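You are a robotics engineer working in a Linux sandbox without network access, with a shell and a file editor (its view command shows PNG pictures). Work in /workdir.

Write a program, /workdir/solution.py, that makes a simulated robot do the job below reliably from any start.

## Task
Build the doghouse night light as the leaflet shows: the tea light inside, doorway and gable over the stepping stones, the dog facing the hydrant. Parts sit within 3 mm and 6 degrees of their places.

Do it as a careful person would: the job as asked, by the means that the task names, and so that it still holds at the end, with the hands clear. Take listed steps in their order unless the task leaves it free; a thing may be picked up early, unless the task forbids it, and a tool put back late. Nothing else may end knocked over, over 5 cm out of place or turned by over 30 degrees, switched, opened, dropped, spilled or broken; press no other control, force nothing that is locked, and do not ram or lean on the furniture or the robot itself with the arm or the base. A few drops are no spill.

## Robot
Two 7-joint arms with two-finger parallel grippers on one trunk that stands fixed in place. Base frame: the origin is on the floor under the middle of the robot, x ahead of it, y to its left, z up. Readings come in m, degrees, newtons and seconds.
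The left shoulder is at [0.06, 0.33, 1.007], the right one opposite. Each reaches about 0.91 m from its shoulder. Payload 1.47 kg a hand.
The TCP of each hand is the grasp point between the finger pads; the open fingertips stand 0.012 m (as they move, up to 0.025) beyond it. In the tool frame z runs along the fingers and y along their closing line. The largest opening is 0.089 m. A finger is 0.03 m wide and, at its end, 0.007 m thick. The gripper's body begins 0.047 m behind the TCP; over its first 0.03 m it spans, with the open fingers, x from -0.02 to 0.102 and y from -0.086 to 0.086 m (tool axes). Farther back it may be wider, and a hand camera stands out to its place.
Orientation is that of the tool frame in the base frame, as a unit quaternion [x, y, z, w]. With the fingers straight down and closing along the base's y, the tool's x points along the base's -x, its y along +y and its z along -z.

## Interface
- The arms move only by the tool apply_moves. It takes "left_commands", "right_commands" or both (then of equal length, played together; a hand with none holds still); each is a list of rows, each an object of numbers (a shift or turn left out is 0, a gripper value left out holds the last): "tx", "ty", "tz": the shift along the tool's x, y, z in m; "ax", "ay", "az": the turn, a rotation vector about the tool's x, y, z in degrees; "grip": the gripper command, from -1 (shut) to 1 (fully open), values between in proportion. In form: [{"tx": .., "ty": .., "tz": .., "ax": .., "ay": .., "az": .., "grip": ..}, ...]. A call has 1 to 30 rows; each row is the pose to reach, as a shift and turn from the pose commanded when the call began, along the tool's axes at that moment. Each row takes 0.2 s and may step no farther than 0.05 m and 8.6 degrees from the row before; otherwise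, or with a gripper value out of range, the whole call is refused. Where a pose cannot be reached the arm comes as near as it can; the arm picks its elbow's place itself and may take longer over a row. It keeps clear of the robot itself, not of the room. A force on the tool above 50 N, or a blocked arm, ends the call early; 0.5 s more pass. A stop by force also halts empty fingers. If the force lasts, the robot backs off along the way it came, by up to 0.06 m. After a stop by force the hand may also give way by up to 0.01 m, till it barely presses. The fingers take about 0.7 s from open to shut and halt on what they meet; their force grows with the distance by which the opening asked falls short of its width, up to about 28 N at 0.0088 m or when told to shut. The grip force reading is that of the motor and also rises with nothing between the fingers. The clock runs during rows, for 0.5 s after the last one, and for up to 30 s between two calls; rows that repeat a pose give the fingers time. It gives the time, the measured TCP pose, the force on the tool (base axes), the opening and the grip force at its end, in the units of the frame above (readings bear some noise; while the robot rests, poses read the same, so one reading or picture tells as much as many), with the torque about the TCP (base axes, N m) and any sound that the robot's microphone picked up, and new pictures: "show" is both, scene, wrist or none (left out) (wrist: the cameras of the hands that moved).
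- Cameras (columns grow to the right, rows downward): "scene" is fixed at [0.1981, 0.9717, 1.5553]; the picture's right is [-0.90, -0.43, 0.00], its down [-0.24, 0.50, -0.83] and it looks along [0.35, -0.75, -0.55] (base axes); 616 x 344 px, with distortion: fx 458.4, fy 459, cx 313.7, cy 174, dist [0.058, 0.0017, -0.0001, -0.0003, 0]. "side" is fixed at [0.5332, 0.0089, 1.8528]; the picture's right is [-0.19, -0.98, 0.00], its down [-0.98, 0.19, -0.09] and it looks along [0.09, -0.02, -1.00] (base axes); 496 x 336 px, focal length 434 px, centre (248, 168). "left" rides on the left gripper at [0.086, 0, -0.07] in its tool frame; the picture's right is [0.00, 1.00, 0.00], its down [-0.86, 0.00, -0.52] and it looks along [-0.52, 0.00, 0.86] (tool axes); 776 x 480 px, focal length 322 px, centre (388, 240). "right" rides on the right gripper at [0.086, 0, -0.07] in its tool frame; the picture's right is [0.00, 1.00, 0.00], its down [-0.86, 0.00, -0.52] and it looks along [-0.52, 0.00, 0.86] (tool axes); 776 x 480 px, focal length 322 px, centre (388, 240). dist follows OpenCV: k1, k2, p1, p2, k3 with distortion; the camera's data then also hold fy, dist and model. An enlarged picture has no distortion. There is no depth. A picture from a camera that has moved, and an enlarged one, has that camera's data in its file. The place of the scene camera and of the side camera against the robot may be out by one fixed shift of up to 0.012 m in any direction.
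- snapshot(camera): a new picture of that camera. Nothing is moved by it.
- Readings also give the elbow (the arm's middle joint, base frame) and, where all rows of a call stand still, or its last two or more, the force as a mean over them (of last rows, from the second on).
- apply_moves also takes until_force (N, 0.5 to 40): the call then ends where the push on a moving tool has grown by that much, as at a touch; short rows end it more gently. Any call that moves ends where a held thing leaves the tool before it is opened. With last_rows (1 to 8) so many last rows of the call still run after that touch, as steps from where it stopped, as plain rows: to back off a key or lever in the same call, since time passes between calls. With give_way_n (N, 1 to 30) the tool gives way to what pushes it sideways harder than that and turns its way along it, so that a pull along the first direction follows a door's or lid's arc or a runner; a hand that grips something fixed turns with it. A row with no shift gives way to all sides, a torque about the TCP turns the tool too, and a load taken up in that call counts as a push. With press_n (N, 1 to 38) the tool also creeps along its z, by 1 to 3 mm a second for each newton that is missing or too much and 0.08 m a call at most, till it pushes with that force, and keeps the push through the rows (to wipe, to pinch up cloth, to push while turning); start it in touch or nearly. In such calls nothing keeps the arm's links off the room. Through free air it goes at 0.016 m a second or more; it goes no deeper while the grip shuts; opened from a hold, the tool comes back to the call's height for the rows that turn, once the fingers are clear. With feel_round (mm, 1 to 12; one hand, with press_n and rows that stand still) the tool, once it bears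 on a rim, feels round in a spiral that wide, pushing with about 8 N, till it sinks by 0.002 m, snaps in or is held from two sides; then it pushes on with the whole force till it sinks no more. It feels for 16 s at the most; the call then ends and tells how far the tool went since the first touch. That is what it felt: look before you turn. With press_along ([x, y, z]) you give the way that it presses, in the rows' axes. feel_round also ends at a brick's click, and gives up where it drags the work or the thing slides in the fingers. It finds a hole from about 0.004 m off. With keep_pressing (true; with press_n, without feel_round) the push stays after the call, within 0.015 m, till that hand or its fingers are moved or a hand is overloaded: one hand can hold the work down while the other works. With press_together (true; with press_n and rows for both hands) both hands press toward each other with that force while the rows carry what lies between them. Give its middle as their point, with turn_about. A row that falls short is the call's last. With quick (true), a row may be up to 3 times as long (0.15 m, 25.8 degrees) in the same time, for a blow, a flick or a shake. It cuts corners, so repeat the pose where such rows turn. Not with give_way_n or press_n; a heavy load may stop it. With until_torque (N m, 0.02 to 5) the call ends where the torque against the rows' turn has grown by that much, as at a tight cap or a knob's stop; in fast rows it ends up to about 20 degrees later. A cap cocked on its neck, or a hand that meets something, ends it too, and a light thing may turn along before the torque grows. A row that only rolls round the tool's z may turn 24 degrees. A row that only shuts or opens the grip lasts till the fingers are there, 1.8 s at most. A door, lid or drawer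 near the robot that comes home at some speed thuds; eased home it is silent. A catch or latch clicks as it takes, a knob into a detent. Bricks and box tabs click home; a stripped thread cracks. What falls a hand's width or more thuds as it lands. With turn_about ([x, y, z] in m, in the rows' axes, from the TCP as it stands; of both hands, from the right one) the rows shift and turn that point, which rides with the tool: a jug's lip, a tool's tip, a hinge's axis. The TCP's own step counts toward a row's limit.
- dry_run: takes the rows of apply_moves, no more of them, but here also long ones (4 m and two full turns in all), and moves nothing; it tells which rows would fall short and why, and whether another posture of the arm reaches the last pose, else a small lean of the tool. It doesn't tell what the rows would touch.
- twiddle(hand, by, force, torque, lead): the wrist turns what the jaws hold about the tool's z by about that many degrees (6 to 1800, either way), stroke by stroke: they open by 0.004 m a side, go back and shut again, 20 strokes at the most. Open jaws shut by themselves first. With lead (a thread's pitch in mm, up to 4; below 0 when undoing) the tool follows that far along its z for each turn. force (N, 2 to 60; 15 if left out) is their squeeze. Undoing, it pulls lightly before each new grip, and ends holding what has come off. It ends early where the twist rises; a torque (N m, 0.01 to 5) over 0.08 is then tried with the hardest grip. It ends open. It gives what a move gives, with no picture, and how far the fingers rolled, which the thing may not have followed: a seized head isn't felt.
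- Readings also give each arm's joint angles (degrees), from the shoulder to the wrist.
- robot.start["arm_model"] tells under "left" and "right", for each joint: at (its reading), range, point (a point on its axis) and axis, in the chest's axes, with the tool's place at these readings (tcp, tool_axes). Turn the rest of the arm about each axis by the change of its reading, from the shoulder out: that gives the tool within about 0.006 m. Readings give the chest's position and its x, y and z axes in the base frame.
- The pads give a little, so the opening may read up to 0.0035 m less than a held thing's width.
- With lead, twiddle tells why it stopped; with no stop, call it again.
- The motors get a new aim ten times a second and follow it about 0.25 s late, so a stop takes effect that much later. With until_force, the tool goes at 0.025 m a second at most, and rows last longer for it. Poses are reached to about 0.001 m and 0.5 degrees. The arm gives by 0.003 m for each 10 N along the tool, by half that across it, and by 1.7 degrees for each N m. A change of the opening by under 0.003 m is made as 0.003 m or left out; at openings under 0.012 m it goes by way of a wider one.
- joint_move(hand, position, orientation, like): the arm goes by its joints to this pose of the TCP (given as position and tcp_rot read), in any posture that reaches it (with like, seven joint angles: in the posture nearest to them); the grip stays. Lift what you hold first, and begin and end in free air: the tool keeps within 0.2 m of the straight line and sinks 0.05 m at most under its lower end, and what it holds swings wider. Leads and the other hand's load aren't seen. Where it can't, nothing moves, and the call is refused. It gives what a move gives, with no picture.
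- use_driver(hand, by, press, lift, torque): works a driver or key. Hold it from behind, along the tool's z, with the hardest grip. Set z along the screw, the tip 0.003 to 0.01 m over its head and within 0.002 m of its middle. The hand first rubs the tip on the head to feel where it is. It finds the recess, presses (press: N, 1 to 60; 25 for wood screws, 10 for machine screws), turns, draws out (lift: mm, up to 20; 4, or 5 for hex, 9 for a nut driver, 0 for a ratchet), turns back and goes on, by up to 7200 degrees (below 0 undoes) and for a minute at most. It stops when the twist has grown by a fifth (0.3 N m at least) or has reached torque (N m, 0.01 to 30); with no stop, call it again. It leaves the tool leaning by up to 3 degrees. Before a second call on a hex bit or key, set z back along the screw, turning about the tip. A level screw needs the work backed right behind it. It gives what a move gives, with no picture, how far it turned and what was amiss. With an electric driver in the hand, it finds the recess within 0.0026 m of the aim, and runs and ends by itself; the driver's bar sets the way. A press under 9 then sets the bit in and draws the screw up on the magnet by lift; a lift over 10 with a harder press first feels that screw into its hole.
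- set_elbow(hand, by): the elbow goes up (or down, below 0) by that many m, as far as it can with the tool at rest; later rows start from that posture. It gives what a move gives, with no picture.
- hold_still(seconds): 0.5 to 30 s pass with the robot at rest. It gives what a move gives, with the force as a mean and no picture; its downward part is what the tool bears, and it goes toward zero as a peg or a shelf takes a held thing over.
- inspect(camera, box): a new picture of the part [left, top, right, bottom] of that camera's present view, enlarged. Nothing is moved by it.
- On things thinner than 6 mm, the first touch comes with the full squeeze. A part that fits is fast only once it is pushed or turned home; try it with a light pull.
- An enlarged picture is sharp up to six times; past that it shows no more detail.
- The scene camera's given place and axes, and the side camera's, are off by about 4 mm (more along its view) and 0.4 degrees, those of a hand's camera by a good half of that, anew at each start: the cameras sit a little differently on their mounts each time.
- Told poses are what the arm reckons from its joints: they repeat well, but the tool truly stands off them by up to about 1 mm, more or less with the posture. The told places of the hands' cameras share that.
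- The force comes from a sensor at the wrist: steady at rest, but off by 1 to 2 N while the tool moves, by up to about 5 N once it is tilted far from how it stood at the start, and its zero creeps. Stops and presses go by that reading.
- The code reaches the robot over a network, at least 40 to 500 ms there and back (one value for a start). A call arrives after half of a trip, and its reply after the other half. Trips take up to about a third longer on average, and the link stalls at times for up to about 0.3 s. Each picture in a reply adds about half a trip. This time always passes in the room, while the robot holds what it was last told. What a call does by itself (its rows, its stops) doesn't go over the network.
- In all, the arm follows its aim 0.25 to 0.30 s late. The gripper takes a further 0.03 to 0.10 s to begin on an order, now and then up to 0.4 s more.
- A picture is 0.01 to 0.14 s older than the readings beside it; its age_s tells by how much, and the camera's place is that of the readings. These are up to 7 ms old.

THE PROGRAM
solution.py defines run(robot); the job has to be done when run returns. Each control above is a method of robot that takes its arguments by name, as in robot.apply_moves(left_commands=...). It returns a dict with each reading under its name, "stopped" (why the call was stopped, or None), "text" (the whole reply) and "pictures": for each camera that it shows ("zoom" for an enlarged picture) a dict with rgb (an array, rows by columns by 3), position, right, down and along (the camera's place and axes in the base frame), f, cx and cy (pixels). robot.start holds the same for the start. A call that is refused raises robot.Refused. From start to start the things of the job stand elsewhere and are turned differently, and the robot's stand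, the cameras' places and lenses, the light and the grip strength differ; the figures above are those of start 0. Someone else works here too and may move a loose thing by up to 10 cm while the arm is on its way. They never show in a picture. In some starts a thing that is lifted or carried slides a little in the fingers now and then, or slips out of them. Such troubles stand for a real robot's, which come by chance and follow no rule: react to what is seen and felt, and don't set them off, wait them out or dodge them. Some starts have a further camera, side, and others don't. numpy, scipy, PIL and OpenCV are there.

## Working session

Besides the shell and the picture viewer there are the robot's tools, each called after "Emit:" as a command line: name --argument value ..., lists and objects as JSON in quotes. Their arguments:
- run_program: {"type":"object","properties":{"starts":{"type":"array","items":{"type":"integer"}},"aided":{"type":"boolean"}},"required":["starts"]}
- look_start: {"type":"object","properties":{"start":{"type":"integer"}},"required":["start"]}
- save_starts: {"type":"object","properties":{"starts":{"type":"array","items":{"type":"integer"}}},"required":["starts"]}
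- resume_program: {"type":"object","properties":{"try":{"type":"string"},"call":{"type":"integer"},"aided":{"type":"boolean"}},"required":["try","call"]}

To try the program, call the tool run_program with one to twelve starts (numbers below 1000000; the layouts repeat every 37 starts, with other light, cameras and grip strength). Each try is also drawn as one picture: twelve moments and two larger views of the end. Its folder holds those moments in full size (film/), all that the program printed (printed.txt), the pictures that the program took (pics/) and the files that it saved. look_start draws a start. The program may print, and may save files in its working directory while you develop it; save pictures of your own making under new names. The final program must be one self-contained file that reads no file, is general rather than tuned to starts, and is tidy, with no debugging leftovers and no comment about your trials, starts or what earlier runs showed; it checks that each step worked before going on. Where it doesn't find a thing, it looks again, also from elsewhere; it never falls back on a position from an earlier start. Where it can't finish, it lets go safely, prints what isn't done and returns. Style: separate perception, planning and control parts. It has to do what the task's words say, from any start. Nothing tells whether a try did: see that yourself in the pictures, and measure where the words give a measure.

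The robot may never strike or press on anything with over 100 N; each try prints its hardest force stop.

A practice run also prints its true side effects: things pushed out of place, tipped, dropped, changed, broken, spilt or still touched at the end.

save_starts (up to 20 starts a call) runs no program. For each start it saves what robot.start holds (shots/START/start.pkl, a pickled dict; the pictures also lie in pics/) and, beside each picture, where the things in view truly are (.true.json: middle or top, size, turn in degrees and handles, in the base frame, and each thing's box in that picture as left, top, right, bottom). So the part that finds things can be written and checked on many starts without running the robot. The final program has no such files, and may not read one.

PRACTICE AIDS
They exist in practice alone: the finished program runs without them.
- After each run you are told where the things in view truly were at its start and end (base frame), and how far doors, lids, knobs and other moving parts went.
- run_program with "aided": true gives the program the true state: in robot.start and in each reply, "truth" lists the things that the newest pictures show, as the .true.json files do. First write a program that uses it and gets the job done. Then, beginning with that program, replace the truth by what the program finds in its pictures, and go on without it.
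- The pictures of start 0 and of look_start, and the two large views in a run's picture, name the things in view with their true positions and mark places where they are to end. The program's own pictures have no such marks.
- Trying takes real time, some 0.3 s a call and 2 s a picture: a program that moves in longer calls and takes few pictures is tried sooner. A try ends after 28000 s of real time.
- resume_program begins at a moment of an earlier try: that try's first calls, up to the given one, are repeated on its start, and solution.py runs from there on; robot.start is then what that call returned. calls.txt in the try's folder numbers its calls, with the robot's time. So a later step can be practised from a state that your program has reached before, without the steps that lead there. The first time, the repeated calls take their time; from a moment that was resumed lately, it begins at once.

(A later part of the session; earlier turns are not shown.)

```bash
cd /workdir && cat src/e_find.py src/d_fit.py
```

```text
# ======================================================================
# Perception: finding things by their colours
# ======================================================================

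# log(red / green), log(blue / green), mean log brightness, and how widely the brightness varies
PALETTE = {
    "table": (0.23, -0.38, 4.85, 0.5), "wood": (0.27, -0.43, 4.6, 0.6), "mat": (0.02, -0.01, 4.15, 0.3),
    "grass": (-0.34, -0.60, 4.5, 0.5), "leaf": (-0.55, -0.40, 3.7, 0.5), "bark": (0.45, -0.42, 3.6, 0.5),
    "white": (0.08, -0.15, 4.95, 0.4), "cream": (0.10, -0.24, 5.0, 0.4), "blue": (-0.38, 0.27, 4.5, 0.5),
    "fur": (0.56, -0.66, 4.3, 0.5), "red": (1.0, -0.18, 4.3, 0.5), "yellow": (0.24, -1.25, 4.3, 0.6),
    "flame": (0.38, -0.85, 4.5, 0.6),
}
COLOUR_NAMES = list(PALETTE)
COLOURS = np.array(list(PALETTE.values()), np.float32)
UNKNOWN = len(PALETTE)
UNLIKE = 14.0


def hues(rgb):
    logs = np.log(cv2.GaussianBlur(rgb.astype(np.float32), (0, 0), 0.7) + 6)
    return logs @ np.array([(1, 0, 1 / 3), (-1, -1, 1 / 3), (0, 1, 1 / 3)], np.float32)


def smooth(image, radius):
    return cv2.blur(image, (2 * round(radius) + 1,) * 2)


def unlikeness(hue, colour):
    """The squared distance, in standard deviations, between hues and rows of the palette."""
    width = 0.045 + 0.1 * np.hypot(colour[..., 0], colour[..., 1])
    off = (hue - colour[..., :3]) ** 2
    return (off[..., 0] + off[..., 1]) / width ** 2 + off[..., 2] / colour[..., 3] ** 2


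def visible_skin(view, body, others, most=300):
    """Pixels, palette rows and weights of points on a body's skin that show in a view."""
    s = body.shape
    index = np.arange(0, len(s.skin_point), 1 + len(s.skin_point) // most)
    points = carry(body.T, s.skin_point[index] + 0.2 * MM * s.skin_normal[index])
    facing = np.sum(unit(view.eye - points) * (s.skin_normal[index] @ body.T[:3, :3].T), 1)
    shown = np.flatnonzero(facing > 0.1)
    shown = shown[view.sees(points[shown], [body, *others])]
    colours = [COLOUR_NAMES.index(name) for name in s.skin_colour[index[shown]]]
    return view.project(points[shown])[0], np.array(colours, int), facing[shown] / len(index)


def colour_cast(views, bodies):
    """How a camera's hues differ from the palette, judged on known bodies."""
    differences = []
    for view in views:
        for body in bodies:
            pixels, colours, _ = visible_skin(view, body, [b for b in bodies if b is not body])
            if len(pixels):
                differences.append(sample(hues(view.rgb), pixels[None])[0] - COLOURS[colours, :3])
    return np.median(np.vstack(differences), 0) if differences else np.zeros(3, np.float32)


def silhouettes(view, body):
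    """Yields the outline in the picture, and the colour, of each piece of a body."""
    for corners, colour in zip(body.shape.piece_corners, body.shape.colours):
        local = carry(inverse(view.T) @ body.T, corners)
        front, back = local[local[:, 2] > 0.02], local[local[:, 2] <= 0.02]
        if len(front):
            cut = [a + (b - a) * (a[2] - 0.02) / (a[2] - b[2]) for a in front for b in back]
            local = np.vstack([front, *cut])
            pixels = view.centre + view.f * local[:, :2] / local[:, 2:]
            yield cv2.convexHull(pixels.round().astype(np.int32)), colour


class Evidence:
    """For one view: how much each pixel speaks for a colour (up to 1) or for the known scene (down to -1).

    ground: flat bodies, lowest first. standing: bodies that may hide things. blank: bodies on
    which the picture tells nothing.
    """

    def __init__(self, view, ground, standing, blank):
        self.view, self.hue = view, hues(view.rgb) - view.cast
        floor = self._paint(ground)
        front = self._paint(sorted(standing, key=lambda body: -np.linalg.norm(body.middle - view.eye)))
        self.covered = front != UNKNOWN
        self.blank = (floor == UNKNOWN) | (self._paint([*blank, *view.screens]) != UNKNOWN)
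        brightness = (40 * self.hue[..., 2]).astype(np.uint8)
        spot = np.abs(brightness - cv2.medianBlur(brightness, 61).astype(np.float32)) / 40
        self.strangeness = unlikeness(self.hue, COLOURS[floor % UNKNOWN])
        self.strangeness += (floor == COLOUR_NAMES.index("table")) * (np.maximum(spot - 0.06, 0) / 0.05) ** 2
        self.strangeness[self.covered] = np.minimum(
            self.strangeness[self.covered], unlikeness(self.hue[self.covered], COLOURS[front[self.covered]]))
        self.maps = {}

    def _paint(self, bodies):
        painting = np.full(self.hue.shape[:2], UNKNOWN, np.uint8)
        for body in bodies:
            for polygon, colour in silhouettes(self.view, body):
                cv2.fillConvexPoly(painting, polygon, COLOUR_NAMES.index(colour))
        return painting

    def of(self, colour):
        if colour not in self.maps:
            found = np.tanh(0.2 * (np.minimum(self.strangeness, UNLIKE)
                                   - np.minimum(unlikeness(self.hue, COLOURS[colour]), UNLIKE)) - 0.15)
            self.maps[colour] = np.where(self.blank | (self.covered & (found < 0.3)), 0, found).astype(np.float32)
        return self.maps[colour]

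    def grain(self):
        """For each pixel, the cosine and sine of twice its gradient's angle, times how much of an edge it is."""
        dx, dy = (cv2.Sobel(self.view.tones, cv2.CV_32F, *order) / 8 for order in ((1, 0), (0, 1)))
        size = np.sqrt(np.sum(dx * dx + dy * dy, 2))
        strength = ~self.blank / (smooth(size, 3) + 0.25) / (size + 1e-3)
        return np.dstack([np.sum(dx * dx - dy * dy, 2), np.sum(2 * dx * dy, 2)]) * strength[..., None]

    def pixels_per_metre(self, point):
        return self.view.f / max(self.view.project(point)[1], 0.1)


def poll(evidence, points, picture_of):
    """For each point, a cautious mean over the views of a picture made from the evidence and its scale."""
    votes, voters = np.zeros(len(points)), np.full(len(points), 0.7)
    for e in evidence:
        pixels = e.view.project(points)[0]
        shown = np.flatnonzero(e.view.frames(pixels))
        if len(shown):
            column, row = pixels[shown].astype(int).T
            votes[shown] += picture_of(e, e.pixels_per_metre(points[shown].mean(0)))[row, column]
            voters[shown] += 1 - 0.7 * (e.covered | e.blank)[row, column]
    return votes / voters


def likely_spots(evidence, shape, points):
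    """Yields those of the points where the views show a patch of the shape's colour and size, best first."""
    names, counts = np.unique(shape.skin_colour, return_counts=True)
    colour = COLOUR_NAMES.index(names[counts.argmax()])

    def patches(e, scale):
        found = np.maximum(e.of(colour), 0)
        return smooth(found, 0.25 * shape.radius * scale) - smooth(found, 1.2 * shape.radius * scale)

    votes = poll(evidence, points, patches)
    while votes.max() > 0.1:
        spot = points[votes.argmax()]
        votes[np.linalg.norm((points - spot)[:, :2], axis=1) < 0.9 * shape.radius] = 0
        yield spot


def find_clutter(evidence, tray, height=45.0, cell=5.0):
    """Prisms round whatever lies on the table that is unknown and larger than the kit's small parts."""
    x, y = np.meshgrid(np.arange(-190, 330, cell), np.arange(-660, 560, cell))
    cells = np.stack([x, y, np.full_like(x, TABLE_TOP + 15)], -1)
    strange = poll(evidence, carry(tray.T, cells.reshape(-1, 3) * MM),
                   lambda e, _: (e.strangeness > UNLIKE) & ~e.covered & ~e.blank).reshape(x.shape) > 0.3
    strange = cv2.morphologyEx(strange.astype(np.uint8), cv2.MORPH_OPEN, np.ones((9, 9)))
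    patches = cv2.findContours(strange, cv2.RETR_EXTERNAL, cv2.CHAIN_APPROX_SIMPLE)[0]
    outlines = [cells[patch[:, 0, 1], patch[:, 0, 0], :2] for patch in patches if cv2.contourArea(patch) > 110]
    prisms = [np.array([(x, y, TABLE_TOP + z) for x, y in line for z in (0, height)]) for line in outlines]
    return [Body(Shape([(prism, "fur")], spacing=8.0), tray.T) for prism in prisms]


@functools.lru_cache(maxsize=None)
class Template:
    """For many directions from which a shape may be seen, samples of the skin and the edges that show."""

    def __init__(self, shape, count=400, samples=90):
        rank = np.arange(count) + 0.5
        self.directions = np.array([direction(137.508 * k, np.degrees(np.arcsin(2 * k / count - 1))) for k in rank])
        self.colours, colour = np.unique([COLOUR_NAMES.index(c) for c in shape.skin_colour], return_inverse=True)
        skin, edges, areas = [], [], []
        rng = np.random.default_rng(0)
        for toward_eye in self.directions:
            eye = shape.middle + 0.4 * toward_eye
            facing = np.maximum(shape.skin_normal @ toward_eye, 0)
            drawn = rng.choice(len(facing), 2 * samples, p=facing / facing.sum())
            shown = drawn[~shape.hides(eye, shape.skin_point[drawn] + 0.2 * MM * shape.skin_normal[drawn])]
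            skin.append(np.resize(shown, samples))
            areas.append(facing.sum() * len(shown))
            front1, front2 = shape.edge_n1 @ toward_eye > 0, shape.edge_n2 @ toward_eye > 0
            worth = np.where(front1 != front2, 1.0, 0.6 * (front1 & shape.edge_is_sharp)) * shape.edge_length
            worth *= np.linalg.norm(np.cross(shape.edge_along, toward_eye), axis=1)
            drawn = rng.choice(len(worth), 3 * samples, p=worth / worth.sum())
            lifted = shape.edge_point[drawn] + 0.2 * MM * unit(shape.edge_n1[drawn] + shape.edge_n2[drawn])
            edges.append(np.resize(drawn[~shape.hides(eye, lifted)], samples))
        self.area, self.colour = np.array(areas) / np.mean(areas), colour[skin]
        ends = shape.edge_point[edges] + MM * shape.edge_along[edges]
        self.points = np.hstack([shape.skin_point[skin], shape.edge_point[edges], ends]).astype(np.float32)

    def scores(self, evidence, poses, blur):
        """For many poses, how well colours and edges agree with the views, blurred by so many metres."""
        scores = np.zeros(len(poses))
        for e in evidence:
            seen = (inverse(e.view.T) @ poses).astype(np.float32)
            side = (-np.einsum("kji,kj->ki", seen[:, :3, :3], seen[:, :3, 3]) @ self.directions.T).argmax(1)
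            local = seen[:, :3, :3] @ self.points[side].transpose(0, 2, 1) + seen[:, :3, 3:]
            pixels = local[:, :2] / np.maximum(local[:, 2:], 0.01) * np.float32(e.view.f)
            skin, edge, end = np.split(pixels + e.view.centre.astype(np.float32)[:, None], 3, axis=2)
            radius = blur * e.pixels_per_metre(poses[0, :3, 3])
            for k, colour in enumerate(self.colours):
                found = cv2.remap(smooth(e.of(colour), radius), skin[:, 0], skin[:, 1], cv2.INTER_NEAREST)
                scores += self.area[side] * np.mean(found * (self.colour[side] == k), 1)
            grain = cv2.remap(smooth(e.grain, 0.6 * radius), edge[:, 0], edge[:, 1], cv2.INTER_LINEAR)
            dx, dy = (end - edge).swapaxes(0, 1)
            agree = (grain[..., 0] * (dy * dy - dx * dx) - grain[..., 1] * 2 * dx * dy) / (dx * dx + dy * dy + 1e-6)
            scores += 1.5 * agree.mean(1)
        return scores


def climb(evidence, shape, poses, rng, rounds=7, brood=40):
    """Improves poses by random trials round each of the best; gives the last ones, best first."""
    template = Template(shape)
    poses = poses[np.argsort(-template.scores(evidence, poses, 0.05 * shape.radius))[:40]]
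    for step in 0.75 ** np.arange(rounds):
        twists = rng.normal(size=(len(poses), brood, 6)) * slack(0.08 * shape.radius, 9) * step
        twists *= rng.random(twists.shape) < 0.6
        twists[:, 0] = 0
        turns = Rotation.from_rotvec(twists[..., 3:].reshape(-1, 3)).as_matrix()
        trials = poses[:, None] @ posed(shape, turns, shape.middle + twists[..., :3].reshape(-1, 3)).reshape(
            len(poses), brood, 4, 4)
        scores = template.scores(evidence, trials.reshape(-1, 4, 4), 0.05 * shape.radius * step)
        scores = scores.reshape(len(poses), brood)
        order = np.argsort(-scores.max(1))[:max(8, int(0.75 * len(poses)))]
        poses = trials[order, scores.argmax(1)[order]]
    return poses


def posed(shape, turns, middles):
    """Poses of a shape, from their rotations and the places of its middle."""
    poses = np.tile(np.eye(4), (len(turns), 1, 1))
    poses[:, :3, :3], poses[:, :3, 3] = turns, middles - turns @ shape.middle
    return poses


def poses_about(shape, spot, levels, rng, count=5000):
    """Poses of a shape round a spot: most of them upright or on a side, on one of the levels; some anyhow."""
    sides = np.array([align(up, Z)[:3, :3] for up in (Z, Z, Z, X, -X, Y, -Y)])
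    turns = Rotation.from_rotvec(np.outer(rng.uniform(-np.pi, np.pi, count), Z)).as_matrix()
    turns = turns @ sides[rng.integers(len(sides), size=count)]
    anyhow = count // 4
    turns[:anyhow] = Rotation.from_quat(rng.normal(size=(anyhow, 4))).as_matrix()
    poses = posed(shape, turns, spot + 0.16 * shape.radius * rng.normal(size=(count, 3)))
    lowest = (turns[anyhow:, 2] @ shape.corners.T).min(1)
    poses[anyhow:, 2, 3] = rng.choice(levels, count - anyhow) - lowest
    return poses


def poses_in_jaws(tool, T, rng, count=3000):
    """Poses that a part at T may have slid to between the jaws of a tool."""
    size = rng.uniform(0.1, 1, (count, 1))
    twists = rng.normal(size=(count, 6)) * size * slack((10 * MM, 0.3 * MM, 10 * MM), (2, 20, 2))
    pads = tool @ shift(z=0.012)
    return np.array([nudge(pads, twist) for twist in twists]) @ inverse(pads) @ T


def levels_near(spot, ground):
    """The heights of the level faces of the ground round a spot."""
    heights = np.arange(0.03, -0.08, -0.5 * MM) + spot[2]
    columns = [np.column_stack([np.tile(spot[:2] + offset, (len(heights), 1)), heights])
               for offset in oval(0, 0, 0.012, corners=6)]
    return [heights[(np.min([body.distance(column) for body in ground], 0) < 0).argmax()] for column in columns]


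def colour_support(evidence, body, others):
    """The mean evidence under the skin of a body, where it shows."""
    found = total = 0.0
    for e in evidence:
        pixels, colours, weights = visible_skin(e.view, body, others)
        for colour in set(colours):
            found += weights[colours == colour] @ sample(e.of(colour), pixels[None, colours == colour])[0]
        total += weights.sum()
    return found / max(total, 1e-9)


def credit(evidence, body, others, enough=6):
    """How well the views bear out a body, from 0 to 1: by its colours, and by enough radii of its outline."""
    edges, length = edge_support([e.view for e in evidence], body, others, 0.7 * MM)
    colours = np.clip(1.5 * colour_support(evidence, body, others), -1, 1)
    return edges * (0.6 + 0.4 * colours) * min(1, length / (enough * body.shape.radius))


def clearance(body, others):
    """The least distance between a body and others; below zero where they overlap."""
    points = carry(body.T, body.shape.probes)
    return min(other.distance(points).min() for other in others)


def distinct(poses, kind):
    """Those poses that differ from the ones before them, by more than the kind's symmetry."""
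    kept = []
    for T in poses:
        gaps = [gap(T @ S, other) for S in kind.symmetries for other in kept]
        if not any(distance < 3 * MM and angle < 18 for distance, angle in gaps):
            kept.append(T)
    return kept


def best_fit(evidence, shape, starts, others, seats, reaches=(3, 2, 1.2)):
    """Fits a shape from each of several poses; gives the best credit and its body.

    A body that is in none of the seats has to rest on something, without sinking into it.
    """
    fits = []
    for T in starts:
        body = Body(shape, T)
        Fit([e.view for e in evidence], {body: slack(4 * MM, 12)}, others=others).run(reaches)
        unrest = 0 if any(seat.engages(body.T) for seat in seats) else max(abs(clearance(body, others)) - 2.5 * MM, 0)
        fits.append((credit(evidence, body, others) / (1 + (unrest / (6 * MM)) ** 2), body))
    return max(fits, key=lambda fit: fit[0])


def fit_at(evidence, kind, spot, others, seats, rng):
    """The best pose of a kind of part near a spot, and its credit."""
    shape = kind.shape
    evidence = [e for e in evidence if e.view.frames(e.view.project(spot)[0], -10)]
    evidence = sorted(evidence, key=lambda e: -e.pixels_per_metre(spot))[:6]
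    others = [o for o in others if o.distance(spot[None])[0] < 0.15]
    poses = climb(evidence, shape, poses_about(shape, spot, levels_near(spot, others), rng), rng)
    seated = [seat.T for seat in seats if np.linalg.norm(carry(seat.T, shape.middle) - spot) < shape.radius]
    body = best_fit(evidence, shape, distinct(poses, kind)[:4] + seated, others, seats, (2, 1.2, 0.8))[1]
    starts = [body.T @ turn(Z, a) for a in kind.twirls or (0, 180)]
    starts += [body.T @ turn(Z, a) @ shape.upside_down for a in (0, 180)]
    return best_fit(evidence, shape, starts, others, seats, (2, 1.2, 0.8, 0.6))


def fit_plate(view):
    """The base plate, from the largest green patches in a view; None if it does not show."""
    shape, rgb = plate_shape(), view.rgb.astype(np.float32) + 8
    green = (rgb[..., 1] > 1.12 * rgb[..., 0]) & (rgb[..., 1] > 1.4 * rgb[..., 2])
    green = cv2.morphologyEx(green.astype(np.uint8), cv2.MORPH_OPEN, np.ones((3, 3)))
    patches = cv2.findContours(green, cv2.RETR_EXTERNAL, cv2.CHAIN_APPROX_NONE)[0]
    fits = []
    for patch in sorted(patches, key=cv2.contourArea)[-2:]:
        rim = view.lands(patch[:, 0].astype(float), PLATE_HEIGHT - 5 * MM)[:, :2] / MM
        (x, y), (width, length), yaw = cv2.minAreaRect(rim.astype(np.float32))
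        for quarter in (1, 3) if width > length else (0, 2):
            plate = Body(shape, at(x, y, PLATE_HEIGHT / MM, yaw + 90 * quarter) @ shift(*-shape.middle[:2]))
            Fit([view], {plate: slack(0.01, (0.1, 0.1, 4))}).run((8, 6, 4, 3, 2, 1.5))
            fits.append((edge_support([view], plate, tolerance=1.2 * MM)[0], plate))
    support, plate = max(fits, key=lambda fit: fit[0], default=(0, None))
    return plate if support > 0.7 else None


def fit_leaflet(views, tray):
    """The leaflet on its stand behind the tray; None if it does not show."""
    shape, fits = leaflet_shape(), []
    for x, yaw in itertools.product((200, 235), range(-14, 15, 7)):
        leaflet = Body(shape, tray.T @ at(x, -20, TABLE_TOP + 1, yaw))
        Fit(views, {leaflet: slack((0.03, 0.03, MM), (0.1, 0.1, 5))}).run((25, 14, 8, 4, 2))
        fits.append((edge_support(views, leaflet, tolerance=2 * MM)[0], leaflet))
    support, leaflet = max(fits, key=lambda fit: fit[0])
    return leaflet if support > 0.6 else None


# ======================================================================
# Perception: fitting shapes to the edges in pictures
# ======================================================================

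def sample(image, pixels):
    """The image's values at an array of (column, row) places."""
    pixels = np.asarray(pixels, np.float32)
    return cv2.remap(image, pixels[..., 0], pixels[..., 1], cv2.INTER_LINEAR,
                     borderMode=cv2.BORDER_REPLICATE)


class View:
    """A picture, the pose of its camera, and what of the robot is in its way."""

    def __init__(self, picture, T, hand=None, screens=(), cast=0.0):
        self.rgb, self.f, self.cast = picture["rgb"], picture["f"], cast
        self.centre = np.array([picture["cx"], picture["cy"]]) - 0.5
        self.size = np.array(self.rgb.shape[1::-1])
        self.T, self.told, self.hand, self.screens = T, T, hand, list(screens)
        self.tones = cv2.GaussianBlur(np.sqrt(self.rgb.astype(np.float32) + 6), (0, 0), 0.9)

    @property
    def eye(self):
        return self.T[:3, 3]

    def project(self, points):
        """Pixels and depths of points."""
        local = (points - self.eye) @ self.T[:3, :3]
        depth = np.maximum(local[..., 2], 1e-3)
        return self.centre + self.f * local[..., :2] / depth[..., None], depth

    def frames(self, pixels, border=3):
        return np.all((pixels > border) & (pixels < self.size - 1 - border), axis=-1)

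    def lands(self, pixels, height):
        """Where the rays through pixels meet a level plane."""
        rays = np.column_stack([(pixels - self.centre) / self.f, np.ones(len(pixels))]) @ self.T[:3, :3].T
        return self.eye + rays * ((height - self.eye[2]) / np.minimum(rays[:, 2], -1e-3))[:, None]

    def sees(self, points, bodies):
        seen = self.frames(self.project(points)[0])
        for body in [*bodies, *self.screens]:
            index = np.flatnonzero(seen)
            seen[index] = ~body.hides(self.eye, points[index])
        return seen


@dataclass
class Outline:
    """The edges of a body that show in one view, as samples in the body's frame."""
    point: np.ndarray
    along: np.ndarray
    weight: np.ndarray
    outward: np.ndarray
    is_rim: np.ndarray


def outline(view, body, others=(), most=400):
    s = body.shape
    ray = unit(carry(inverse(body.T), view.eye) - s.edge_point)
    front1, front2 = np.sum(ray * s.edge_n1, 1) > 0, np.sum(ray * s.edge_n2, 1) > 0
    is_rim = front1 != front2
    across = np.cross(ray, s.edge_along)
    shown = np.linalg.norm(across, axis=1)
    index = np.flatnonzero((is_rim | (front1 & s.edge_is_sharp)) & (shown > 0.25))
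    index = index[view.frames(view.project(carry(body.T, s.edge_point[index]))[0])]
    if len(index) > 1.5 * most:
        index = index[np.linspace(0, len(index) - 1, int(1.5 * most)).astype(int)]
    both = s.edge_n1[index] + s.edge_n2[index]
    seen = view.sees(carry(body.T, s.edge_point[index] + 0.2 * MM * unit(both)), [body, *others])
    index, both = index[seen], both[seen]
    side = unit(across[index]) * np.sign(np.sum(across[index] * both, 1))[:, None]
    outward = np.where(is_rim[index, None], side, unit(both))
    inset = both / (1 + np.sum(s.edge_n1[index] * s.edge_n2[index], 1))[:, None]
    point = s.edge_point[index] + s.edge_rounding[index, None] * (outward - inset)
    trusted = is_rim[index] | s.edge_is_mark[index]
    weight = s.edge_length[index] * shown[index] * np.where(trusted, 1.0, 0.35)
    return Outline(point, s.edge_along[index], weight, outward, is_rim[index])


def edge_pixels(view, T, edges):
    """Pixels, depths and picture normals of an outline whose body is at T."""
    pixels, depth = view.project(carry(T, edges.point))
    tangent = unit(view.project(carry(T, edges.point + 0.1 * MM * edges.along))[0] - pixels)
    return pixels, depth, tangent[:, ::-1] * (1, -1)


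def nearest_edges(view, pixels, normals, reach):
    """Looks along each normal for an edge; gives its offset (pixels) and how clear it is (0..1)."""
    span = int(np.ceil(2 * reach)) + 2
    steps = np.arange(-span, span + 1)
    line = pixels[:, None] + steps[:, None] * normals[:, None]
    beside = 1.5 * normals[:, None, ::-1] * (1, -1)
    tones = [sample(view.tones, line + k * beside) for k in (-1, 0, 1)]
    profile = sum(tones) / 3
    slope = np.linalg.norm(profile[:, 2:] - profile[:, :-2], axis=2) / 2
    sideways = np.linalg.norm(tones[2] - tones[0], axis=2)[:, 2:-2] / 3
    before, here, after = slope[:, :-2], slope[:, 1:-1], slope[:, 2:]
    clear = np.maximum(here - sideways - 0.04, 0) * ((here >= before) & (here > after))
    merit = clear ** 0.7 * np.exp(-0.5 * (steps[2:-2] / reach) ** 2)
    best = np.arange(len(pixels)), merit.argmax(1)
    bend = np.maximum(2 * here[best] - before[best] - after[best], 1e-6)
    offset = steps[2:-2][best[1]] + np.clip(0.5 * (after[best] - before[best]) / bend, -0.5, 0.5)
    return offset, clear[best] / (clear[best] + 0.12)


def slack(distance, degrees):
    """Standard deviations of a twist, from one figure or three for each half."""
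    return np.r_[np.broadcast_to(distance, 3), np.radians(np.broadcast_to(degrees, 3))]


class Fit:
    """Moves bodies, and cameras, until their outlines lie on the edges in the views.

    free: {body: slack of its present pose}. anchors: bodies of known pose, which hold the
    cameras. others: bodies that only hide things. view_slack: how far each camera may be from
    its told pose. mount_slack: the same for an error that all views of one hand share.
    """

    def __init__(self, views, free, anchors=(), others=(), view_slack=None, mount_slack=None):
        self.views, self.free = list(views), dict(free)
        self.shown = [*free, *anchors]
        self.bodies = self.shown + [b for b in others if b not in self.shown]
        self.start = {body: body.T for body in free}
        self.slack = dict(free)
        if view_slack is not None:
            self.slack.update({view: view_slack for view in views})
        if mount_slack is not None:
            self.slack.update({view.hand: mount_slack for view in views})
        self.column = {key: slice(6 * i, 6 * i + 6) for i, key in enumerate(self.slack)}
        self.state = np.zeros(6 * len(self.slack))
        self.prior = 1 / np.ravel(list(self.slack.values())) ** 2
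        self.information = np.diag(self.prior)

    def go_on_from(self, earlier):
        """Takes over the camera errors that an earlier fit has found."""
        for key in self.column.keys() - self.free.keys():
            self.state[self.column[key]] = earlier.twist(key)
        return self

    def run(self, reaches=(3, 2, 1.2, 0.7, 0.5)):
        """One round for each reach: how far (mm) an edge may be from where it is expected."""
        for reach in reaches:
            pairs = [(view, body, outline(view, body, [b for b in self.bodies if b is not body]))
                     for view in self.views for body in self.shown]
            pairs = [pair for pair in pairs if len(pair[2].point) > 5]
            for _ in range(2 if pairs else 0):
                self._step(*map(np.concatenate, zip(*[self._equations(*p, reach * MM) for p in pairs])))
        return self

    def twist(self, key):
        return self.state[self.column[key]] if key in self.column else np.zeros(6)

    def spread(self, key):
        """What is left of the uncertainty of a body's or camera's twist."""
        return np.sqrt(np.diag(np.linalg.inv(self.information))[self.column[key]])

    def _equations(self, view, body, edges, reach):
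        pixels, depth, normals = edge_pixels(view, body.T, edges)
        per_metre = view.f / np.median(depth)
        reach = max(reach * per_metre, 1.3)
        offset, clear = nearest_edges(view, pixels, normals, reach)
        local = carry(inverse(view.T) @ body.T, edges.point)
        slope = np.column_stack([normals, -np.sum(normals * local[:, :2], 1) / depth]) * (view.f / depth)[:, None]
        J = np.zeros((len(offset), len(self.state)))
        for key in (view, view.hand):
            if key in self.column:
                J[:, self.column[key]] = -np.hstack([slope, np.cross(local, slope)])
        if body in self.column:
            slope = slope @ view.T[:3, :3].T @ body.T[:3, :3]
            J[:, self.column[body]] = np.hstack([slope, np.cross(edges.point, slope)])
        noise = np.hypot(0.4, 0.15 * MM * per_metre)
        weight = clear * edges.weight / (8 * MM) / noise ** 2
        return J, offset, weight, np.full(len(offset), max(0.6 * reach, 1.2 * noise))

    def _step(self, J, offset, weight, scale):
        step = np.zeros(len(self.state))
        for widening in (2.0, 1.3, 1.0, 1.0):
            robust = weight / (1 + ((offset - J @ step) / (widening * scale)) ** 2) ** 2
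            self.information = (J.T * robust) @ J + np.diag(self.prior)
            step = np.linalg.solve(self.information, (J.T * robust) @ offset - self.prior * self.state)
        self.state += step
        for body in self.free:
            body.T = nudge(body.T, step[self.column[body]])
            self.state[self.column[body]] = twist_between(self.start[body], body.T)
        for view in self.views:
            if view in self.column or view.hand in self.column:
                view.T = nudge(view.told, self.twist(view) + self.twist(view.hand))


def edge_support(views, body, others=(), tolerance=0.5 * MM):
    """The share of a body's outline that lies on edges in the views, and that outline's length."""
    found = total = 0.0
    for view in views:
        edges = outline(view, body, others)
        if len(edges.point) > 5:
            pixels, depth, normals = edge_pixels(view, body.T, edges)
            reach = max(tolerance * view.f / np.median(depth), 1.0)
            offset, clear = nearest_edges(view, pixels, normals, reach)
            found += edges.weight @ (np.minimum(1, 1.5 * clear) * np.exp(-0.5 * (offset / reach) ** 2))
            total += edges.weight.sum()
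    return found / max(total, 1e-9), total
```

```bash
cd /workdir && cat src/h_plan.py src/g_motion.py
```

```text
# ======================================================================
# Planning: grips, and the way of a part to its seat
# ======================================================================

STAND_OFF = 45 * MM
HOVER = 10 * MM
DETOUR = 4.0
ROOM = 1.3 * MM
SKIM = 0.8 * MM  # by so much the fingers may come nearer to what lies below them


@dataclass(eq=False)
class Grip:
    """The tool's pose in the frame of a part, and the width between the jaws."""
    tool: np.ndarray
    width: float


class Approach:
    """One attitude of the hand at a site of a part; its grips differ in where the pads lie."""

    def __init__(self, kind, site, side, lean):
        self.part, self.site, self.width = Body(kind.shape, np.eye(4)), site, site.width * MM
        axis, ahead = side * site.axis, Y if site.axis is Z else -Z
        self.attitude = turn(axis, lean) @ pose(rotation=np.column_stack([np.cross(axis, ahead), axis, ahead]))
        self.tool = moved(self.attitude, site.patch.mean(0) * MM) @ shift(z=-15 * MM)

    def grips(self):
        """Tool poses and their flaws, best first. A good grip covers much of the patch, well inside the pads."""
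        corners = self.site.patch @ self.attitude[:3, :3]
        sides = corners[[4, 2, 1]] - corners[0]
        counts = np.clip(np.ceil(1.5 * np.linalg.norm(sides, axis=1)), 1, 24).astype(int)
        x, y, z = (corners[0] + (np.indices(counts).reshape(3, -1).T + 0.5) / counts @ sides).T
        steps = np.ptp(x) // 6 + 4
        bite, middle = (a.reshape(-1, 1) for a in np.meshgrid(np.r_[2.4, 3.4, 4.4, 6:45:2],
                                                               x.mean() + 3 * np.arange(-steps, steps + 1)))
        behind, inside = corners[:, 2].min() + bite - z, 14.5 - np.abs(x - middle)
        inset = np.minimum(np.minimum(behind, inside), 0.7 * (behind + inside - 1.5)) * (behind < 22)
        good = inset.max(1) > 2
        bite, middle, inset = bite[good, 0], middle[good, 0], inset[good]
        share = (inset > 0) / (inset > 0).sum(1, keepdims=True)
        spread = np.sqrt(np.abs(share @ (x * x + z * z) - (share @ x) ** 2 - (share @ z) ** 2))
        balance = self.part.shape.middle @ self.attitude[:3, 0] / MM
        flaws = (self.site.flaw + 12 / (spread + 0.5) + (7 / inset.max(1)) ** 2 + bite / 60
                 + np.abs(share @ x - middle) / 8 + np.abs(middle - balance) / 25)
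        tools = np.tile(np.eye(4), (len(flaws), 1, 1))
        tools[:, :3, 3] = np.column_stack([middle, np.full(len(bite), y.mean()), corners[:, 2].min() + bite]) * MM
        order = np.argsort(flaws)
        return self.attitude @ tools[order] @ shift(z=-fingertip(self.width)), flaws[order]

    def fits(self, tool):
        """Whether the hand can come to a grip without meeting the part elsewhere."""
        return not any(collides(Body(hand_shape(self.width + extra * MM), tool @ shift(z=-back * MM)), [self.part], 0.0)
                       for extra, back in ((1.2, 0), (8, 15), (8, 30)))


@functools.lru_cache(maxsize=None)
def approaches(kind):
    return [Approach(kind, site, side, lean) for site in kind.sites for side in (1, -1)
            for lean in range(-165, 181, 15)]


def unhindered(tools, width, obstacles):
    """A quick test of many tool poses: whether the hand's tips and corners keep off the obstacles."""
    hands = hand_shape(width), hand_shape(width + 8 * MM)
    points = np.vstack([p for hand in hands for p in (hand.corners, hand.probes[hand.probes[:, 2] > 0.008][::2])])
    obstacles = [o for o in obstacles if o.distance(tools[:1, :3, 3])[0] < 0.2]
    left = np.arange(len(tools))
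    for batch in np.array_split(points[np.argsort(-points[:, 2])], 6):
        for obstacle in obstacles:
            placed = batch @ tools[left, :3, :3].transpose(0, 2, 1) + tools[left, None, :3, 3] + SKIM * Z
            left = left[~obstacle.touches(placed, ROOM).any(1)]
    return np.isin(np.arange(len(tools)), left)


def finger_room(tool, width, depth, obstacles, margin=ROOM):
    """The opening with which the hand can come to a part, and go off with or without it; or None."""
    tool = moved(tool, SKIM * Z)
    if any(collides(Body(hand_shape(width), moved(tool, rise * Z)), obstacles, margin)
           for rise in np.arange(0, depth + HOVER, 12 * MM)):
        return None
    for opening in width + np.array((14, 8)) * MM:
        if not any(collides(Body(hand_shape(opening), tool @ shift(z=-back)), obstacles, margin + 0.04 * back)
                   for back in np.linspace(0, STAND_OFF, 4)):
            return opening
    return None


def release_room(tool, width, depth, obstacles):
    """How far above its place a part has to be let go for the fingers' sake, and their opening; or None."""
    for short in np.arange(0, min(0.7 * depth or 0.012, 0.02), 1.5 * MM):
        opening = finger_room(moved(tool, short * Z), width, depth - short, obstacles, margin=0.0)
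        if opening:
            return short, opening
    return None


def postures_at(arm, tool, depth, obstacles):
    """The arm's postures at a part, standing off from it and hovering with it; None if one is out of reach."""
    q, met = arm.chain.solve([tool])
    others, also = arm.chain.solve([tool @ shift(z=-STAND_OFF), moved(tool, (depth + HOVER + 0.01) * Z)], near=q[0])
    q = np.vstack([q, others])
    return q if met.all() and also.all() and links_clear(arm, q, obstacles).all() else None


@dataclass
class Transfer:
    """An arm takes a part with a grip and brings it to a seat, in one of the turns in which it fits."""
    arm: object
    part: Part
    grip: Grip
    seat: Seat
    symmetry: np.ndarray
    cost: float
    manner: tuple = None


class Planner:
    """Finds the next transfer that brings one part nearer to a seat."""

    def __init__(self, scene, arms, part, ignored=()):
        self.scene, self.arms, self.part = scene, arms, part
        self.obstacles = scene.obstacles(part, *ignored)
        self.movable = scene.loose(part, *ignored)
        self.approaches = approaches(part.kind)
        self.reach = functools.lru_cache(maxsize=None)(self._reach)
        self.open_grips = functools.lru_cache(maxsize=None)(self._open_grips)
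        self.room = functools.lru_cache(maxsize=None)(self._room)

    def toward(self, goal):
        """Straight to the goal if one grip suits both ends; else by way of a rack, or of a place on the mat."""
        here = self.scene.seat_of(self.part)
        if self.is_pinned(here) or not self.is_free(goal):
            return None
        direct = self.transfer(here, goal)
        if (direct and direct.cost < 12) or not self.can_take(here):
            return direct
        racks = [(rack, onward.cost + DETOUR) for rack in self.free_racks()[:4]
                 for onward in [self.transfer(rack, goal)] if onward]
        routes = [(first.cost + rest, first) for rack, rest in racks for first in [self.transfer(here, rack)] if first]
        routes += [(direct.cost, direct)] if direct else []
        if all(cost > 45 for cost, _ in routes):
            routes += self.by_the_mat(here, [(goal, 0.0), *racks])
        return min(routes, key=lambda route: route[0], default=(0, None))[1]

    def aside(self, apart=0.09):
        """A transfer that takes the part out of the way, to where it is easy to take."""
        here = self.scene.seat_of(self.part)
        if not self.can_take(here):
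            return None
        places = itertools.chain(self.free_racks(), self.resting_places(apart=apart))
        options = itertools.islice(filter(None, (self.transfer(here, place) for place in places)), 6)
        return min(options, key=lambda transfer: transfer.cost - 10 * (transfer.seat.depth > 0), default=None)

    def refuges(self, grip):
        """Yields transfers that put down a part that is already held with this grip."""
        for place in itertools.chain(self.free_racks(), self.resting_places()):
            for symmetry in self.part.kind.symmetries if place.depth else [np.eye(4)]:
                tool = place.T @ symmetry @ grip.tool
                if (postures_at(self.arms[0], tool, place.depth, self.obstacles) is not None
                        and release_room(moved(tool, -2 * MM * Z), grip.width, place.depth, self.obstacles)):
                    yield Transfer(self.arms[0], self.part, grip, place, symmetry, 0.0)
                    break

    def by_the_mat(self, here, ends):
        routes = []
        for place in self.resting_places():
            first = self.transfer(here, place)
            if first:
                routes += [(first.cost + DETOUR + onward.cost + rest, first) for end, rest in ends
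                           for onward in [self.transfer(place, end)] if onward]
            if len({route[1].seat for route in routes}) > 3:
                break
        return routes

    def free_racks(self):
        racks = [s for s in self.scene.racks if s.kind is self.part.kind and not s.engages(self.part.T)]
        return sorted(filter(self.is_free, racks), key=lambda seat: gap(seat.T, self.part.T)[0])

    def is_free(self, seat):
        return not any(collides(Body(self.part.shape, moved(seat.T, rise * Z)), self.movable, MM)
                       for rise in np.arange(0, seat.depth + HOVER, 0.01))

    def is_pinned(self, here):
        """Whether another part lies on this one."""
        return any(collides(Body(self.part.shape, moved(here.T, rise * Z)), self.movable, -MM)
                   for rise in np.arange(0.006, 0.03, 0.006))

    def can_take(self, here):
        costs = np.min([self.reach(arm, here, 0)[0] for arm in self.arms], 0)
        return any(self.grip_for(a, [(here, 0)]) for a in np.argsort(costs) if np.isfinite(costs[a]))

    def free_spots(self, apart=0.0):
        """Yields spots of the mat or table with room for the part, well within reach, roomiest first."""
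        radius, tray = self.part.shape.radius, self.scene.tray
        spots = np.vstack([self.scene.grid((-135, 105), (-445, 375), [MAT_TOP], 15),
                           self.scene.grid((165, 210), (-445, 375), [TABLE_TOP], 15)])
        room = np.min([o.distance(spots + 0.012 * Z) for o in self.obstacles if o not in (tray, self.scene.table)], 0)
        room = np.minimum(room, tray.shape.piece_distances(carry(inverse(tray.T), spots + 0.012 * Z))[:, 2:].min(1))
        distance = np.linalg.norm(spots - self.part.middle, axis=1)
        reach = np.min([np.linalg.norm((spots - arm.chain.shoulder)[:, :2], axis=1) for arm in self.arms], 0)
        merit = np.minimum(room - radius, 0.03) - 0.03 * distance - 0.15 * np.abs(reach - 0.54)
        merit[(room < 0.8 * radius) | (distance < apart)] = -np.inf
        for _ in range(6):
            if np.isfinite(merit.max()):
                spot = spots[merit.argmax()]
                merit[np.linalg.norm(spots - spot, axis=1) < 0.07] = -np.inf
                yield spot

    def resting_places(self, apart=0.0, as_it_is=False):
        """Yields seats on free spots, with the part tipped onto the nearest of the sides that it rests on."""
        shape, tray, R = self.part.shape, self.scene.tray, self.part.T[:3, :3]
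        ups = [R[2]] if as_it_is else sorted(self.part.kind.ups, key=lambda up: -R[2] @ up - (up is Z))[:2]
        for up, spot in itertools.product(ups, list(self.free_spots(apart))):
            for yaw in (0, 90, -90, 45, -45, 135, -135, 180):
                place = posed(shape, ((turn(Z, yaw) @ align(R @ up, Z))[:3, :3] @ R)[None], spot)[0]
                place[2, 3] = spot[2] - (shape.corners @ place[2, :3]).min()
                if not collides(Body(shape, moved(place, 2 * MM * Z)), self.obstacles, MM):
                    yield Seat(self.part.kind, tray, inverse(tray.T) @ place, 0.0)

    def transfer(self, source, target):
        """The cheapest transfer from one seat to another, or None."""
        options, symmetries = [], self.part.kind.symmetries if target.depth else [np.eye(4)]
        for arm in self.arms:
            taking, taking_q = self.reach(arm, source, 0)
            for k in range(len(symmetries) if np.isfinite(taking).any() else 0):
                leaving, leaving_q = self.reach(arm, target, k)
                cost = taking + leaving + 0.3 * (travel_cost(arm.q, taking_q) + travel_cost(taking_q, leaving_q))
                options += [(cost[a] + 3 * self.part.failures[arm, a], arm, a, k)
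                            for a in np.flatnonzero(np.isfinite(cost))]
        best = None
        for cost, arm, a, k in sorted(options, key=lambda option: option[0] + self.approaches[option[2]].grips[1][0]):
            found = self.grip_for(a, [(source, 0), (target, k)], best.cost - cost - 0.3 if best else np.inf)
            if found:
                grip, flaw = found
                ends = [(source.T, source.depth), (target.T @ symmetries[k], target.depth)]
                if all(postures_at(arm, T @ grip.tool, depth, self.obstacles) is not None for T, depth in ends):
                    best = Transfer(arm, self.part, grip, target, symmetries[k], cost + flaw, (arm, a))
        return best

    def grip_for(self, a, ends, limit=np.inf):
        """The best grip of an approach that has room at all ends (seat and symmetry), and its flaw; or None."""
        approach = self.approaches[a]
        tools, flaws = approach.grips
        left = flaws < limit
        for seat, k in ends:
            if left.any():
                left &= self.open_grips(seat, k, a)
        for _ in range(5):
            if not left.any():
                break
            i = left.argmax()
            if all(self.room(seat, k, a, i) for seat, k in ends) and approach.fits(tools[i]):
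                return Grip(tools[i], approach.width), flaws[i]
            left &= np.linalg.norm(tools[:, :3, 3] - tools[i, :3, 3], axis=1) > 6.5 * MM
        return None

    def _reach(self, arm, seat, k):
        """For each approach to the part in a seat: its cost to the arm (infinite if out of reach) and its posture."""
        tools = seat.T @ self.part.kind.symmetries[k] @ np.array([a.tool for a in self.approaches])
        lean, slant = np.degrees(np.arccos(np.clip(-tools[:, 2, 2], -1, 1))), np.abs(tools[:, 2, 1])
        cost, q = np.full(len(tools), np.inf), np.zeros((len(tools), 7))
        steep = np.flatnonzero((lean < 80) & (slant < 0.8))
        if len(steep):
            q[steep], met = arm.chain.solve(tools[steep])
            cost[steep[met]] = (strain(q) + (lean / 35) ** 2 + 4 * slant)[steep[met]]
        return cost, q

    def _open_grips(self, seat, k, a):
        approach = self.approaches[a]
        return unhindered(seat.T @ self.part.kind.symmetries[k] @ approach.grips[0], approach.width, self.obstacles)

    def _room(self, seat, k, a, i):
        tool = seat.T @ self.part.kind.symmetries[k] @ self.approaches[a].grips[0][i]
        return finger_room(tool, self.approaches[a].width, seat.depth, self.obstacles)


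def next_transfer(scene, arms, parts, seat):
    """The next transfer that serves to get one of these parts into a seat; it may be one that clears the way."""
    options = list(filter(None, (Planner(scene, arms, part).toward(seat) for part in parts)))
    if options:
        return min(options, key=lambda transfer: transfer.cost + 100 * (transfer.seat is not seat))
    for search in (functools.partial(clearing_transfer, kinds=()), freeing_transfer,
                   functools.partial(clearing_transfer, kinds=(WALL, DOORWAY, FENCE, TREE, DOG, BONE))):
        transfer = next(filter(None, (search(scene, arms, part, seat) for part in parts)), None)
        if transfer:
            return transfer
    return None


def freeing_transfer(scene, arms, part, seat):
    """A transfer of a part to any place where it is easier to take."""
    planner = Planner(scene, arms, part)
    return planner.aside(apart=0.03) if planner.is_free(seat) else None


def clearing_transfer(scene, arms, part, seat, kinds):
    """A transfer of something that is in a part's way: a loose part, or a built one of these kinds."""
    def hindrance(other):
        return other.distance(np.array([part.middle, seat.T[:3, 3]])).min()

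    movable = scene.loose(part) + [other for other in scene.built.values() if other.kind in kinds]
    neighbours = sorted((other for other in movable if hindrance(other) < 0.1), key=hindrance)[:7]
    groups = [[other] for other in neighbours] + [neighbours[:n] for n in range(2, len(neighbours) + 1)]
    for ignored in groups:
        planner = Planner(scene, arms, part, ignored)
        if planner.is_free(seat) and planner.can_take(scene.seat_of(part)) and (planner.toward(seat) or kinds):
            transfer = next(filter(None, (Planner(scene, arms, other).aside() for other in ignored[::-1])), None)
            if transfer:
                return transfer
    return None


# ======================================================================
# Planning: clearance, paths and viewpoints
# ======================================================================

LINK_SPHERES = 9
SAFE_HEIGHT = PLATE_HEIGHT + 50 * MM


def pokes(a, b, margin):
    """Whether an edge or a corner of body a comes within margin of body b."""
    return b.touches(carry(a.T, a.shape.probes), margin).any()


def collides(body, obstacles, margin):
    """Whether a body comes within margin of any of the obstacles."""
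    if not obstacles:
        return False
    reach = body.distance(np.array([o.middle for o in obstacles])) - margin
    near = [o for o, r in zip(obstacles, reach) if r < o.shape.radius]
    return any(pokes(body, o, margin) or pokes(o, body, margin) for o in near)


def arms_clear(arm, q, other, other_q, margin=0.025):
    """For each posture of an arm, whether it clears all these postures of the other arm."""
    centres, radii = arm.chain.spheres(q)
    theirs, their_radii = other.chain.spheres(other_q)
    apart = np.linalg.norm(centres[:, :, None, None] - theirs, axis=-1) - their_radii - radii[:, None, None]
    return apart.min((1, 2, 3)) > margin


def off_stand(arm, q):
    """For each posture, whether the hand clears the arm's own column and the robot's stand."""
    hand = arm.chain.spheres(q)[0][:, LINK_SPHERES - 1:]
    off_column = np.linalg.norm(hand[..., :2] - arm.chain.shoulder[:2], axis=-1).min(1) > 0.17
    return off_column & ((hand[..., 0] > 0.27) | (hand[..., 2] > 0.88)).all(1)


def links_clear(arm, q, obstacles):
    """For each posture, whether the arm's links clear the room."""
    centres, radii = arm.chain.spheres(q)
    centres, radii = centres[:, 3:LINK_SPHERES], radii[3:LINK_SPHERES]
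    room = np.min([o.distance(centres.reshape(-1, 3)) for o in obstacles], 0)
    return (room.reshape(len(q), -1) > radii + 0.005).all(1) & off_stand(arm, q)


def hand_clear(arm, T, obstacles, margin, floor=0.0):
    """Whether the hand and its load, with the tool at T, keep off the obstacles and above a height."""
    bodies = [Body(hand_shape(arm.opening), T)] + ([Body(arm.load.shape, T @ arm.grasp)] if arm.load else [])
    return not any(body.bottom < floor or collides(body, obstacles, margin) for body in bodies)


def joint_line(arm, q0, q1):
    """Postures between two, so close that the hand sweeps about a centimetre from one to the next."""
    coarse = arm.chain.spheres(np.linspace(q0, q1, 9))[0]
    sweep = np.linalg.norm(np.diff(coarse, axis=0), axis=2).max(1).sum()
    return np.linspace(q0, q1, int(sweep / 0.012) + 2)


def raised_postures(arm, T, q):
    """Postures that hold the tool above T, drawn back where the arm's reach asks for it."""
    back = unit((arm.chain.shoulder - T[:3, 3]) * (1, 1, 0))
    found = []
    for height in (0.03, 0.06, 0.11, 0.19):
        options, met = arm.chain.solve([moved(T, height * (Z + k * back)) for k in (0, 0.3, 0.7)], near=q)
        found += list(options[met][:1])
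    return found


def travel_cost(q0, q1):
    """Roughly the seconds that a move between postures takes."""
    return np.linalg.norm((np.asarray(q1) - q0) * (2.2, 2.2, 1.0, 1.8, 1.3, 1.3, 1.4), axis=-1)


def plan_path(arm, goal, goal_q, obstacles, other):
    """Postures from the present one to goal_q, or None. Away from its ends the hand keeps high and wide."""
    ups, downs = raised_postures(arm, arm.T, arm.q), raised_postures(arm, goal, goal_q)
    routes = [[arm.q, *up, *via, *down, goal_q] for via in ([], [arm.home_q])
              for up in [[]] + [[q] for q in ups] for down in [[]] + [[q] for q in downs]]
    routes.sort(key=lambda route: sum(travel_cost(a, b) + 0.2 for a, b in zip(route, route[1:])))
    ends = arm.chain.spheres(np.array([arm.q, goal_q]))[0][:, LINK_SPHERES:, :2]
    apart = min(0.025, 0.9 * max(m for m in np.arange(-0.1, 0.03, 0.005)
                                 if m < -0.09 or arms_clear(arm, arm.q[None], other, other.q[None], m)[0]))
    legs = {}

    def is_clear(q):
        if not (arms_clear(arm, q, other, other.q[None], apart) & links_clear(arm, q, obstacles)).all():
            return False
        hand = arm.chain.spheres(q)[0][:, None, LINK_SPHERES:, :2]
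        aside = np.linalg.norm(hand - ends, axis=3).max(2).min(1)
        margins = np.minimum(0.3 * aside - MM, 0.02)
        floors = SAFE_HEIGHT + np.minimum(aside - 0.11, 0)
        return all(hand_clear(arm, T, obstacles, margin, floor)
                   for T, margin, floor in zip(arm.chain.forward(q)[0], margins, floors))

    def leg(a, b):
        if (id(a), id(b)) not in legs:
            q = joint_line(arm, a, b)[1:]
            legs[id(a), id(b)] = q if is_clear(q) else None
        return legs[id(a), id(b)]

    for route in routes:
        if all(leg(a, b) is not None for a, b in zip(route, route[1:])):
            return np.vstack([leg(a, b) for a, b in zip(route, route[1:])])
    return None


def strain(q):
    """How awkward postures are: near a straight wrist, a straight or folded elbow, or a joint's end."""
    q = np.degrees(q)
    over = [25 - q[:, 5], np.abs(q[:, 4]) - 55, np.abs(q[:, 6]) - 125, 48 - q[:, 3], q[:, 3] - 155]
    return np.maximum(over, 0).sum(0) / 10


@dataclass
class Outlook:
    """A wish for a picture: of these points, from about this far and steep, from another side than before.

    axis: a line along which it is best to look, if there is one.
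    """
    points: np.ndarray
    distance: float
    elevations: tuple
    earlier_eyes: list = field(default_factory=list)
    axis: np.ndarray = None

    def merits(self, eyes, occluders):
        """For each place of a camera: how many of the points it sees, and from how new a side."""
        target = self.points.mean(0)
        rays = unit(target - eyes)
        hidden = [np.any([body.hides(eye, self.points) for body in occluders], 0).mean() for eye in eyes]
        merit = (1 - np.array(hidden)) ** 1.5 + 0.01
        for eye in self.earlier_eyes:
            merit *= 1.01 - np.exp(-np.sum(np.cross(rays, unit(target - eye)) ** 2, 1) / 0.35)
        return merit if self.axis is None else merit * (0.25 + np.abs(rays @ self.axis))

    def framing(self, cameras):
        """For each pose of a camera: the worth of its distance, and the share of points beside the fingers."""
        local = (self.points - cameras[:, None, :3, 3]) @ cameras[:, :3, :3]
        across, down = np.moveaxis(local[..., :2] / np.maximum(local[..., 2:], 1e-3), -1, 0)
        framed = ((np.abs(across) < 1.1) & (down > -0.7) & (down < 0.16)).mean(1)
        scale = np.linalg.norm(local.mean(1), axis=1) / self.distance
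        return np.interp(scale, (0.6, 0.8, 1.0, 1.25, 1.55, 2.2), (0, 0.9, 1.0, 0.88, 0.7, 0)) * framed ** 2

    def viewpoints(self, arms, occluders):
        """Arms, tool poses and postures from which the picture can be taken, best first."""
        target = self.points.mean(0)
        rays = np.array([direction(a, e) for e in self.elevations for a in range(0, 360, 20)])
        merit = self.merits(target - self.distance * rays, occluders)
        top = merit.max()
        right = unit(np.cross(rays, Z))
        upright = np.array([pose(target, np.column_stack([r, np.cross(a, r), a])) for r, a in zip(right, rays)])
        aims = np.array([shift(z=-scale * self.distance) @ turn(Z, roll) @ turn(X, -lift)
                         for scale in (0.8, 1.0, 1.25, 1.55) for roll in range(0, 360, 45) for lift in (4, 16, 27)])
        cameras = (upright[:, None] @ aims).reshape(-1, 4, 4)
        worth = np.repeat(merit, len(aims)) * self.framing(cameras) / top
        keep = np.argsort(-worth)[:3500]
        tools, options = cameras[keep] @ inverse(CAMERA_IN_TOOL), []
        for arm in arms:
            q, met = arm.chain.solve(tools)
            score = worth[keep] - 0.04 * (travel_cost(arm.q, q) + strain(q))
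            options += [(score[i], arm, tools[i], q[i]) for i in np.flatnonzero(met & (q[:, 5] > 0.1))]
            eye = arm.camera[None, :3, 3]
            if angle_between(target - eye[0], -Z) > 82 - max(self.elevations):
                stay = self.merits(eye, occluders) * self.framing(arm.camera[None]) / top
                options.append((stay[0] + 0.03, arm, arm.T, arm.q))
        return [option[1:] for option in sorted(options, key=lambda option: -option[0]) if option[0] > -0.1]
```

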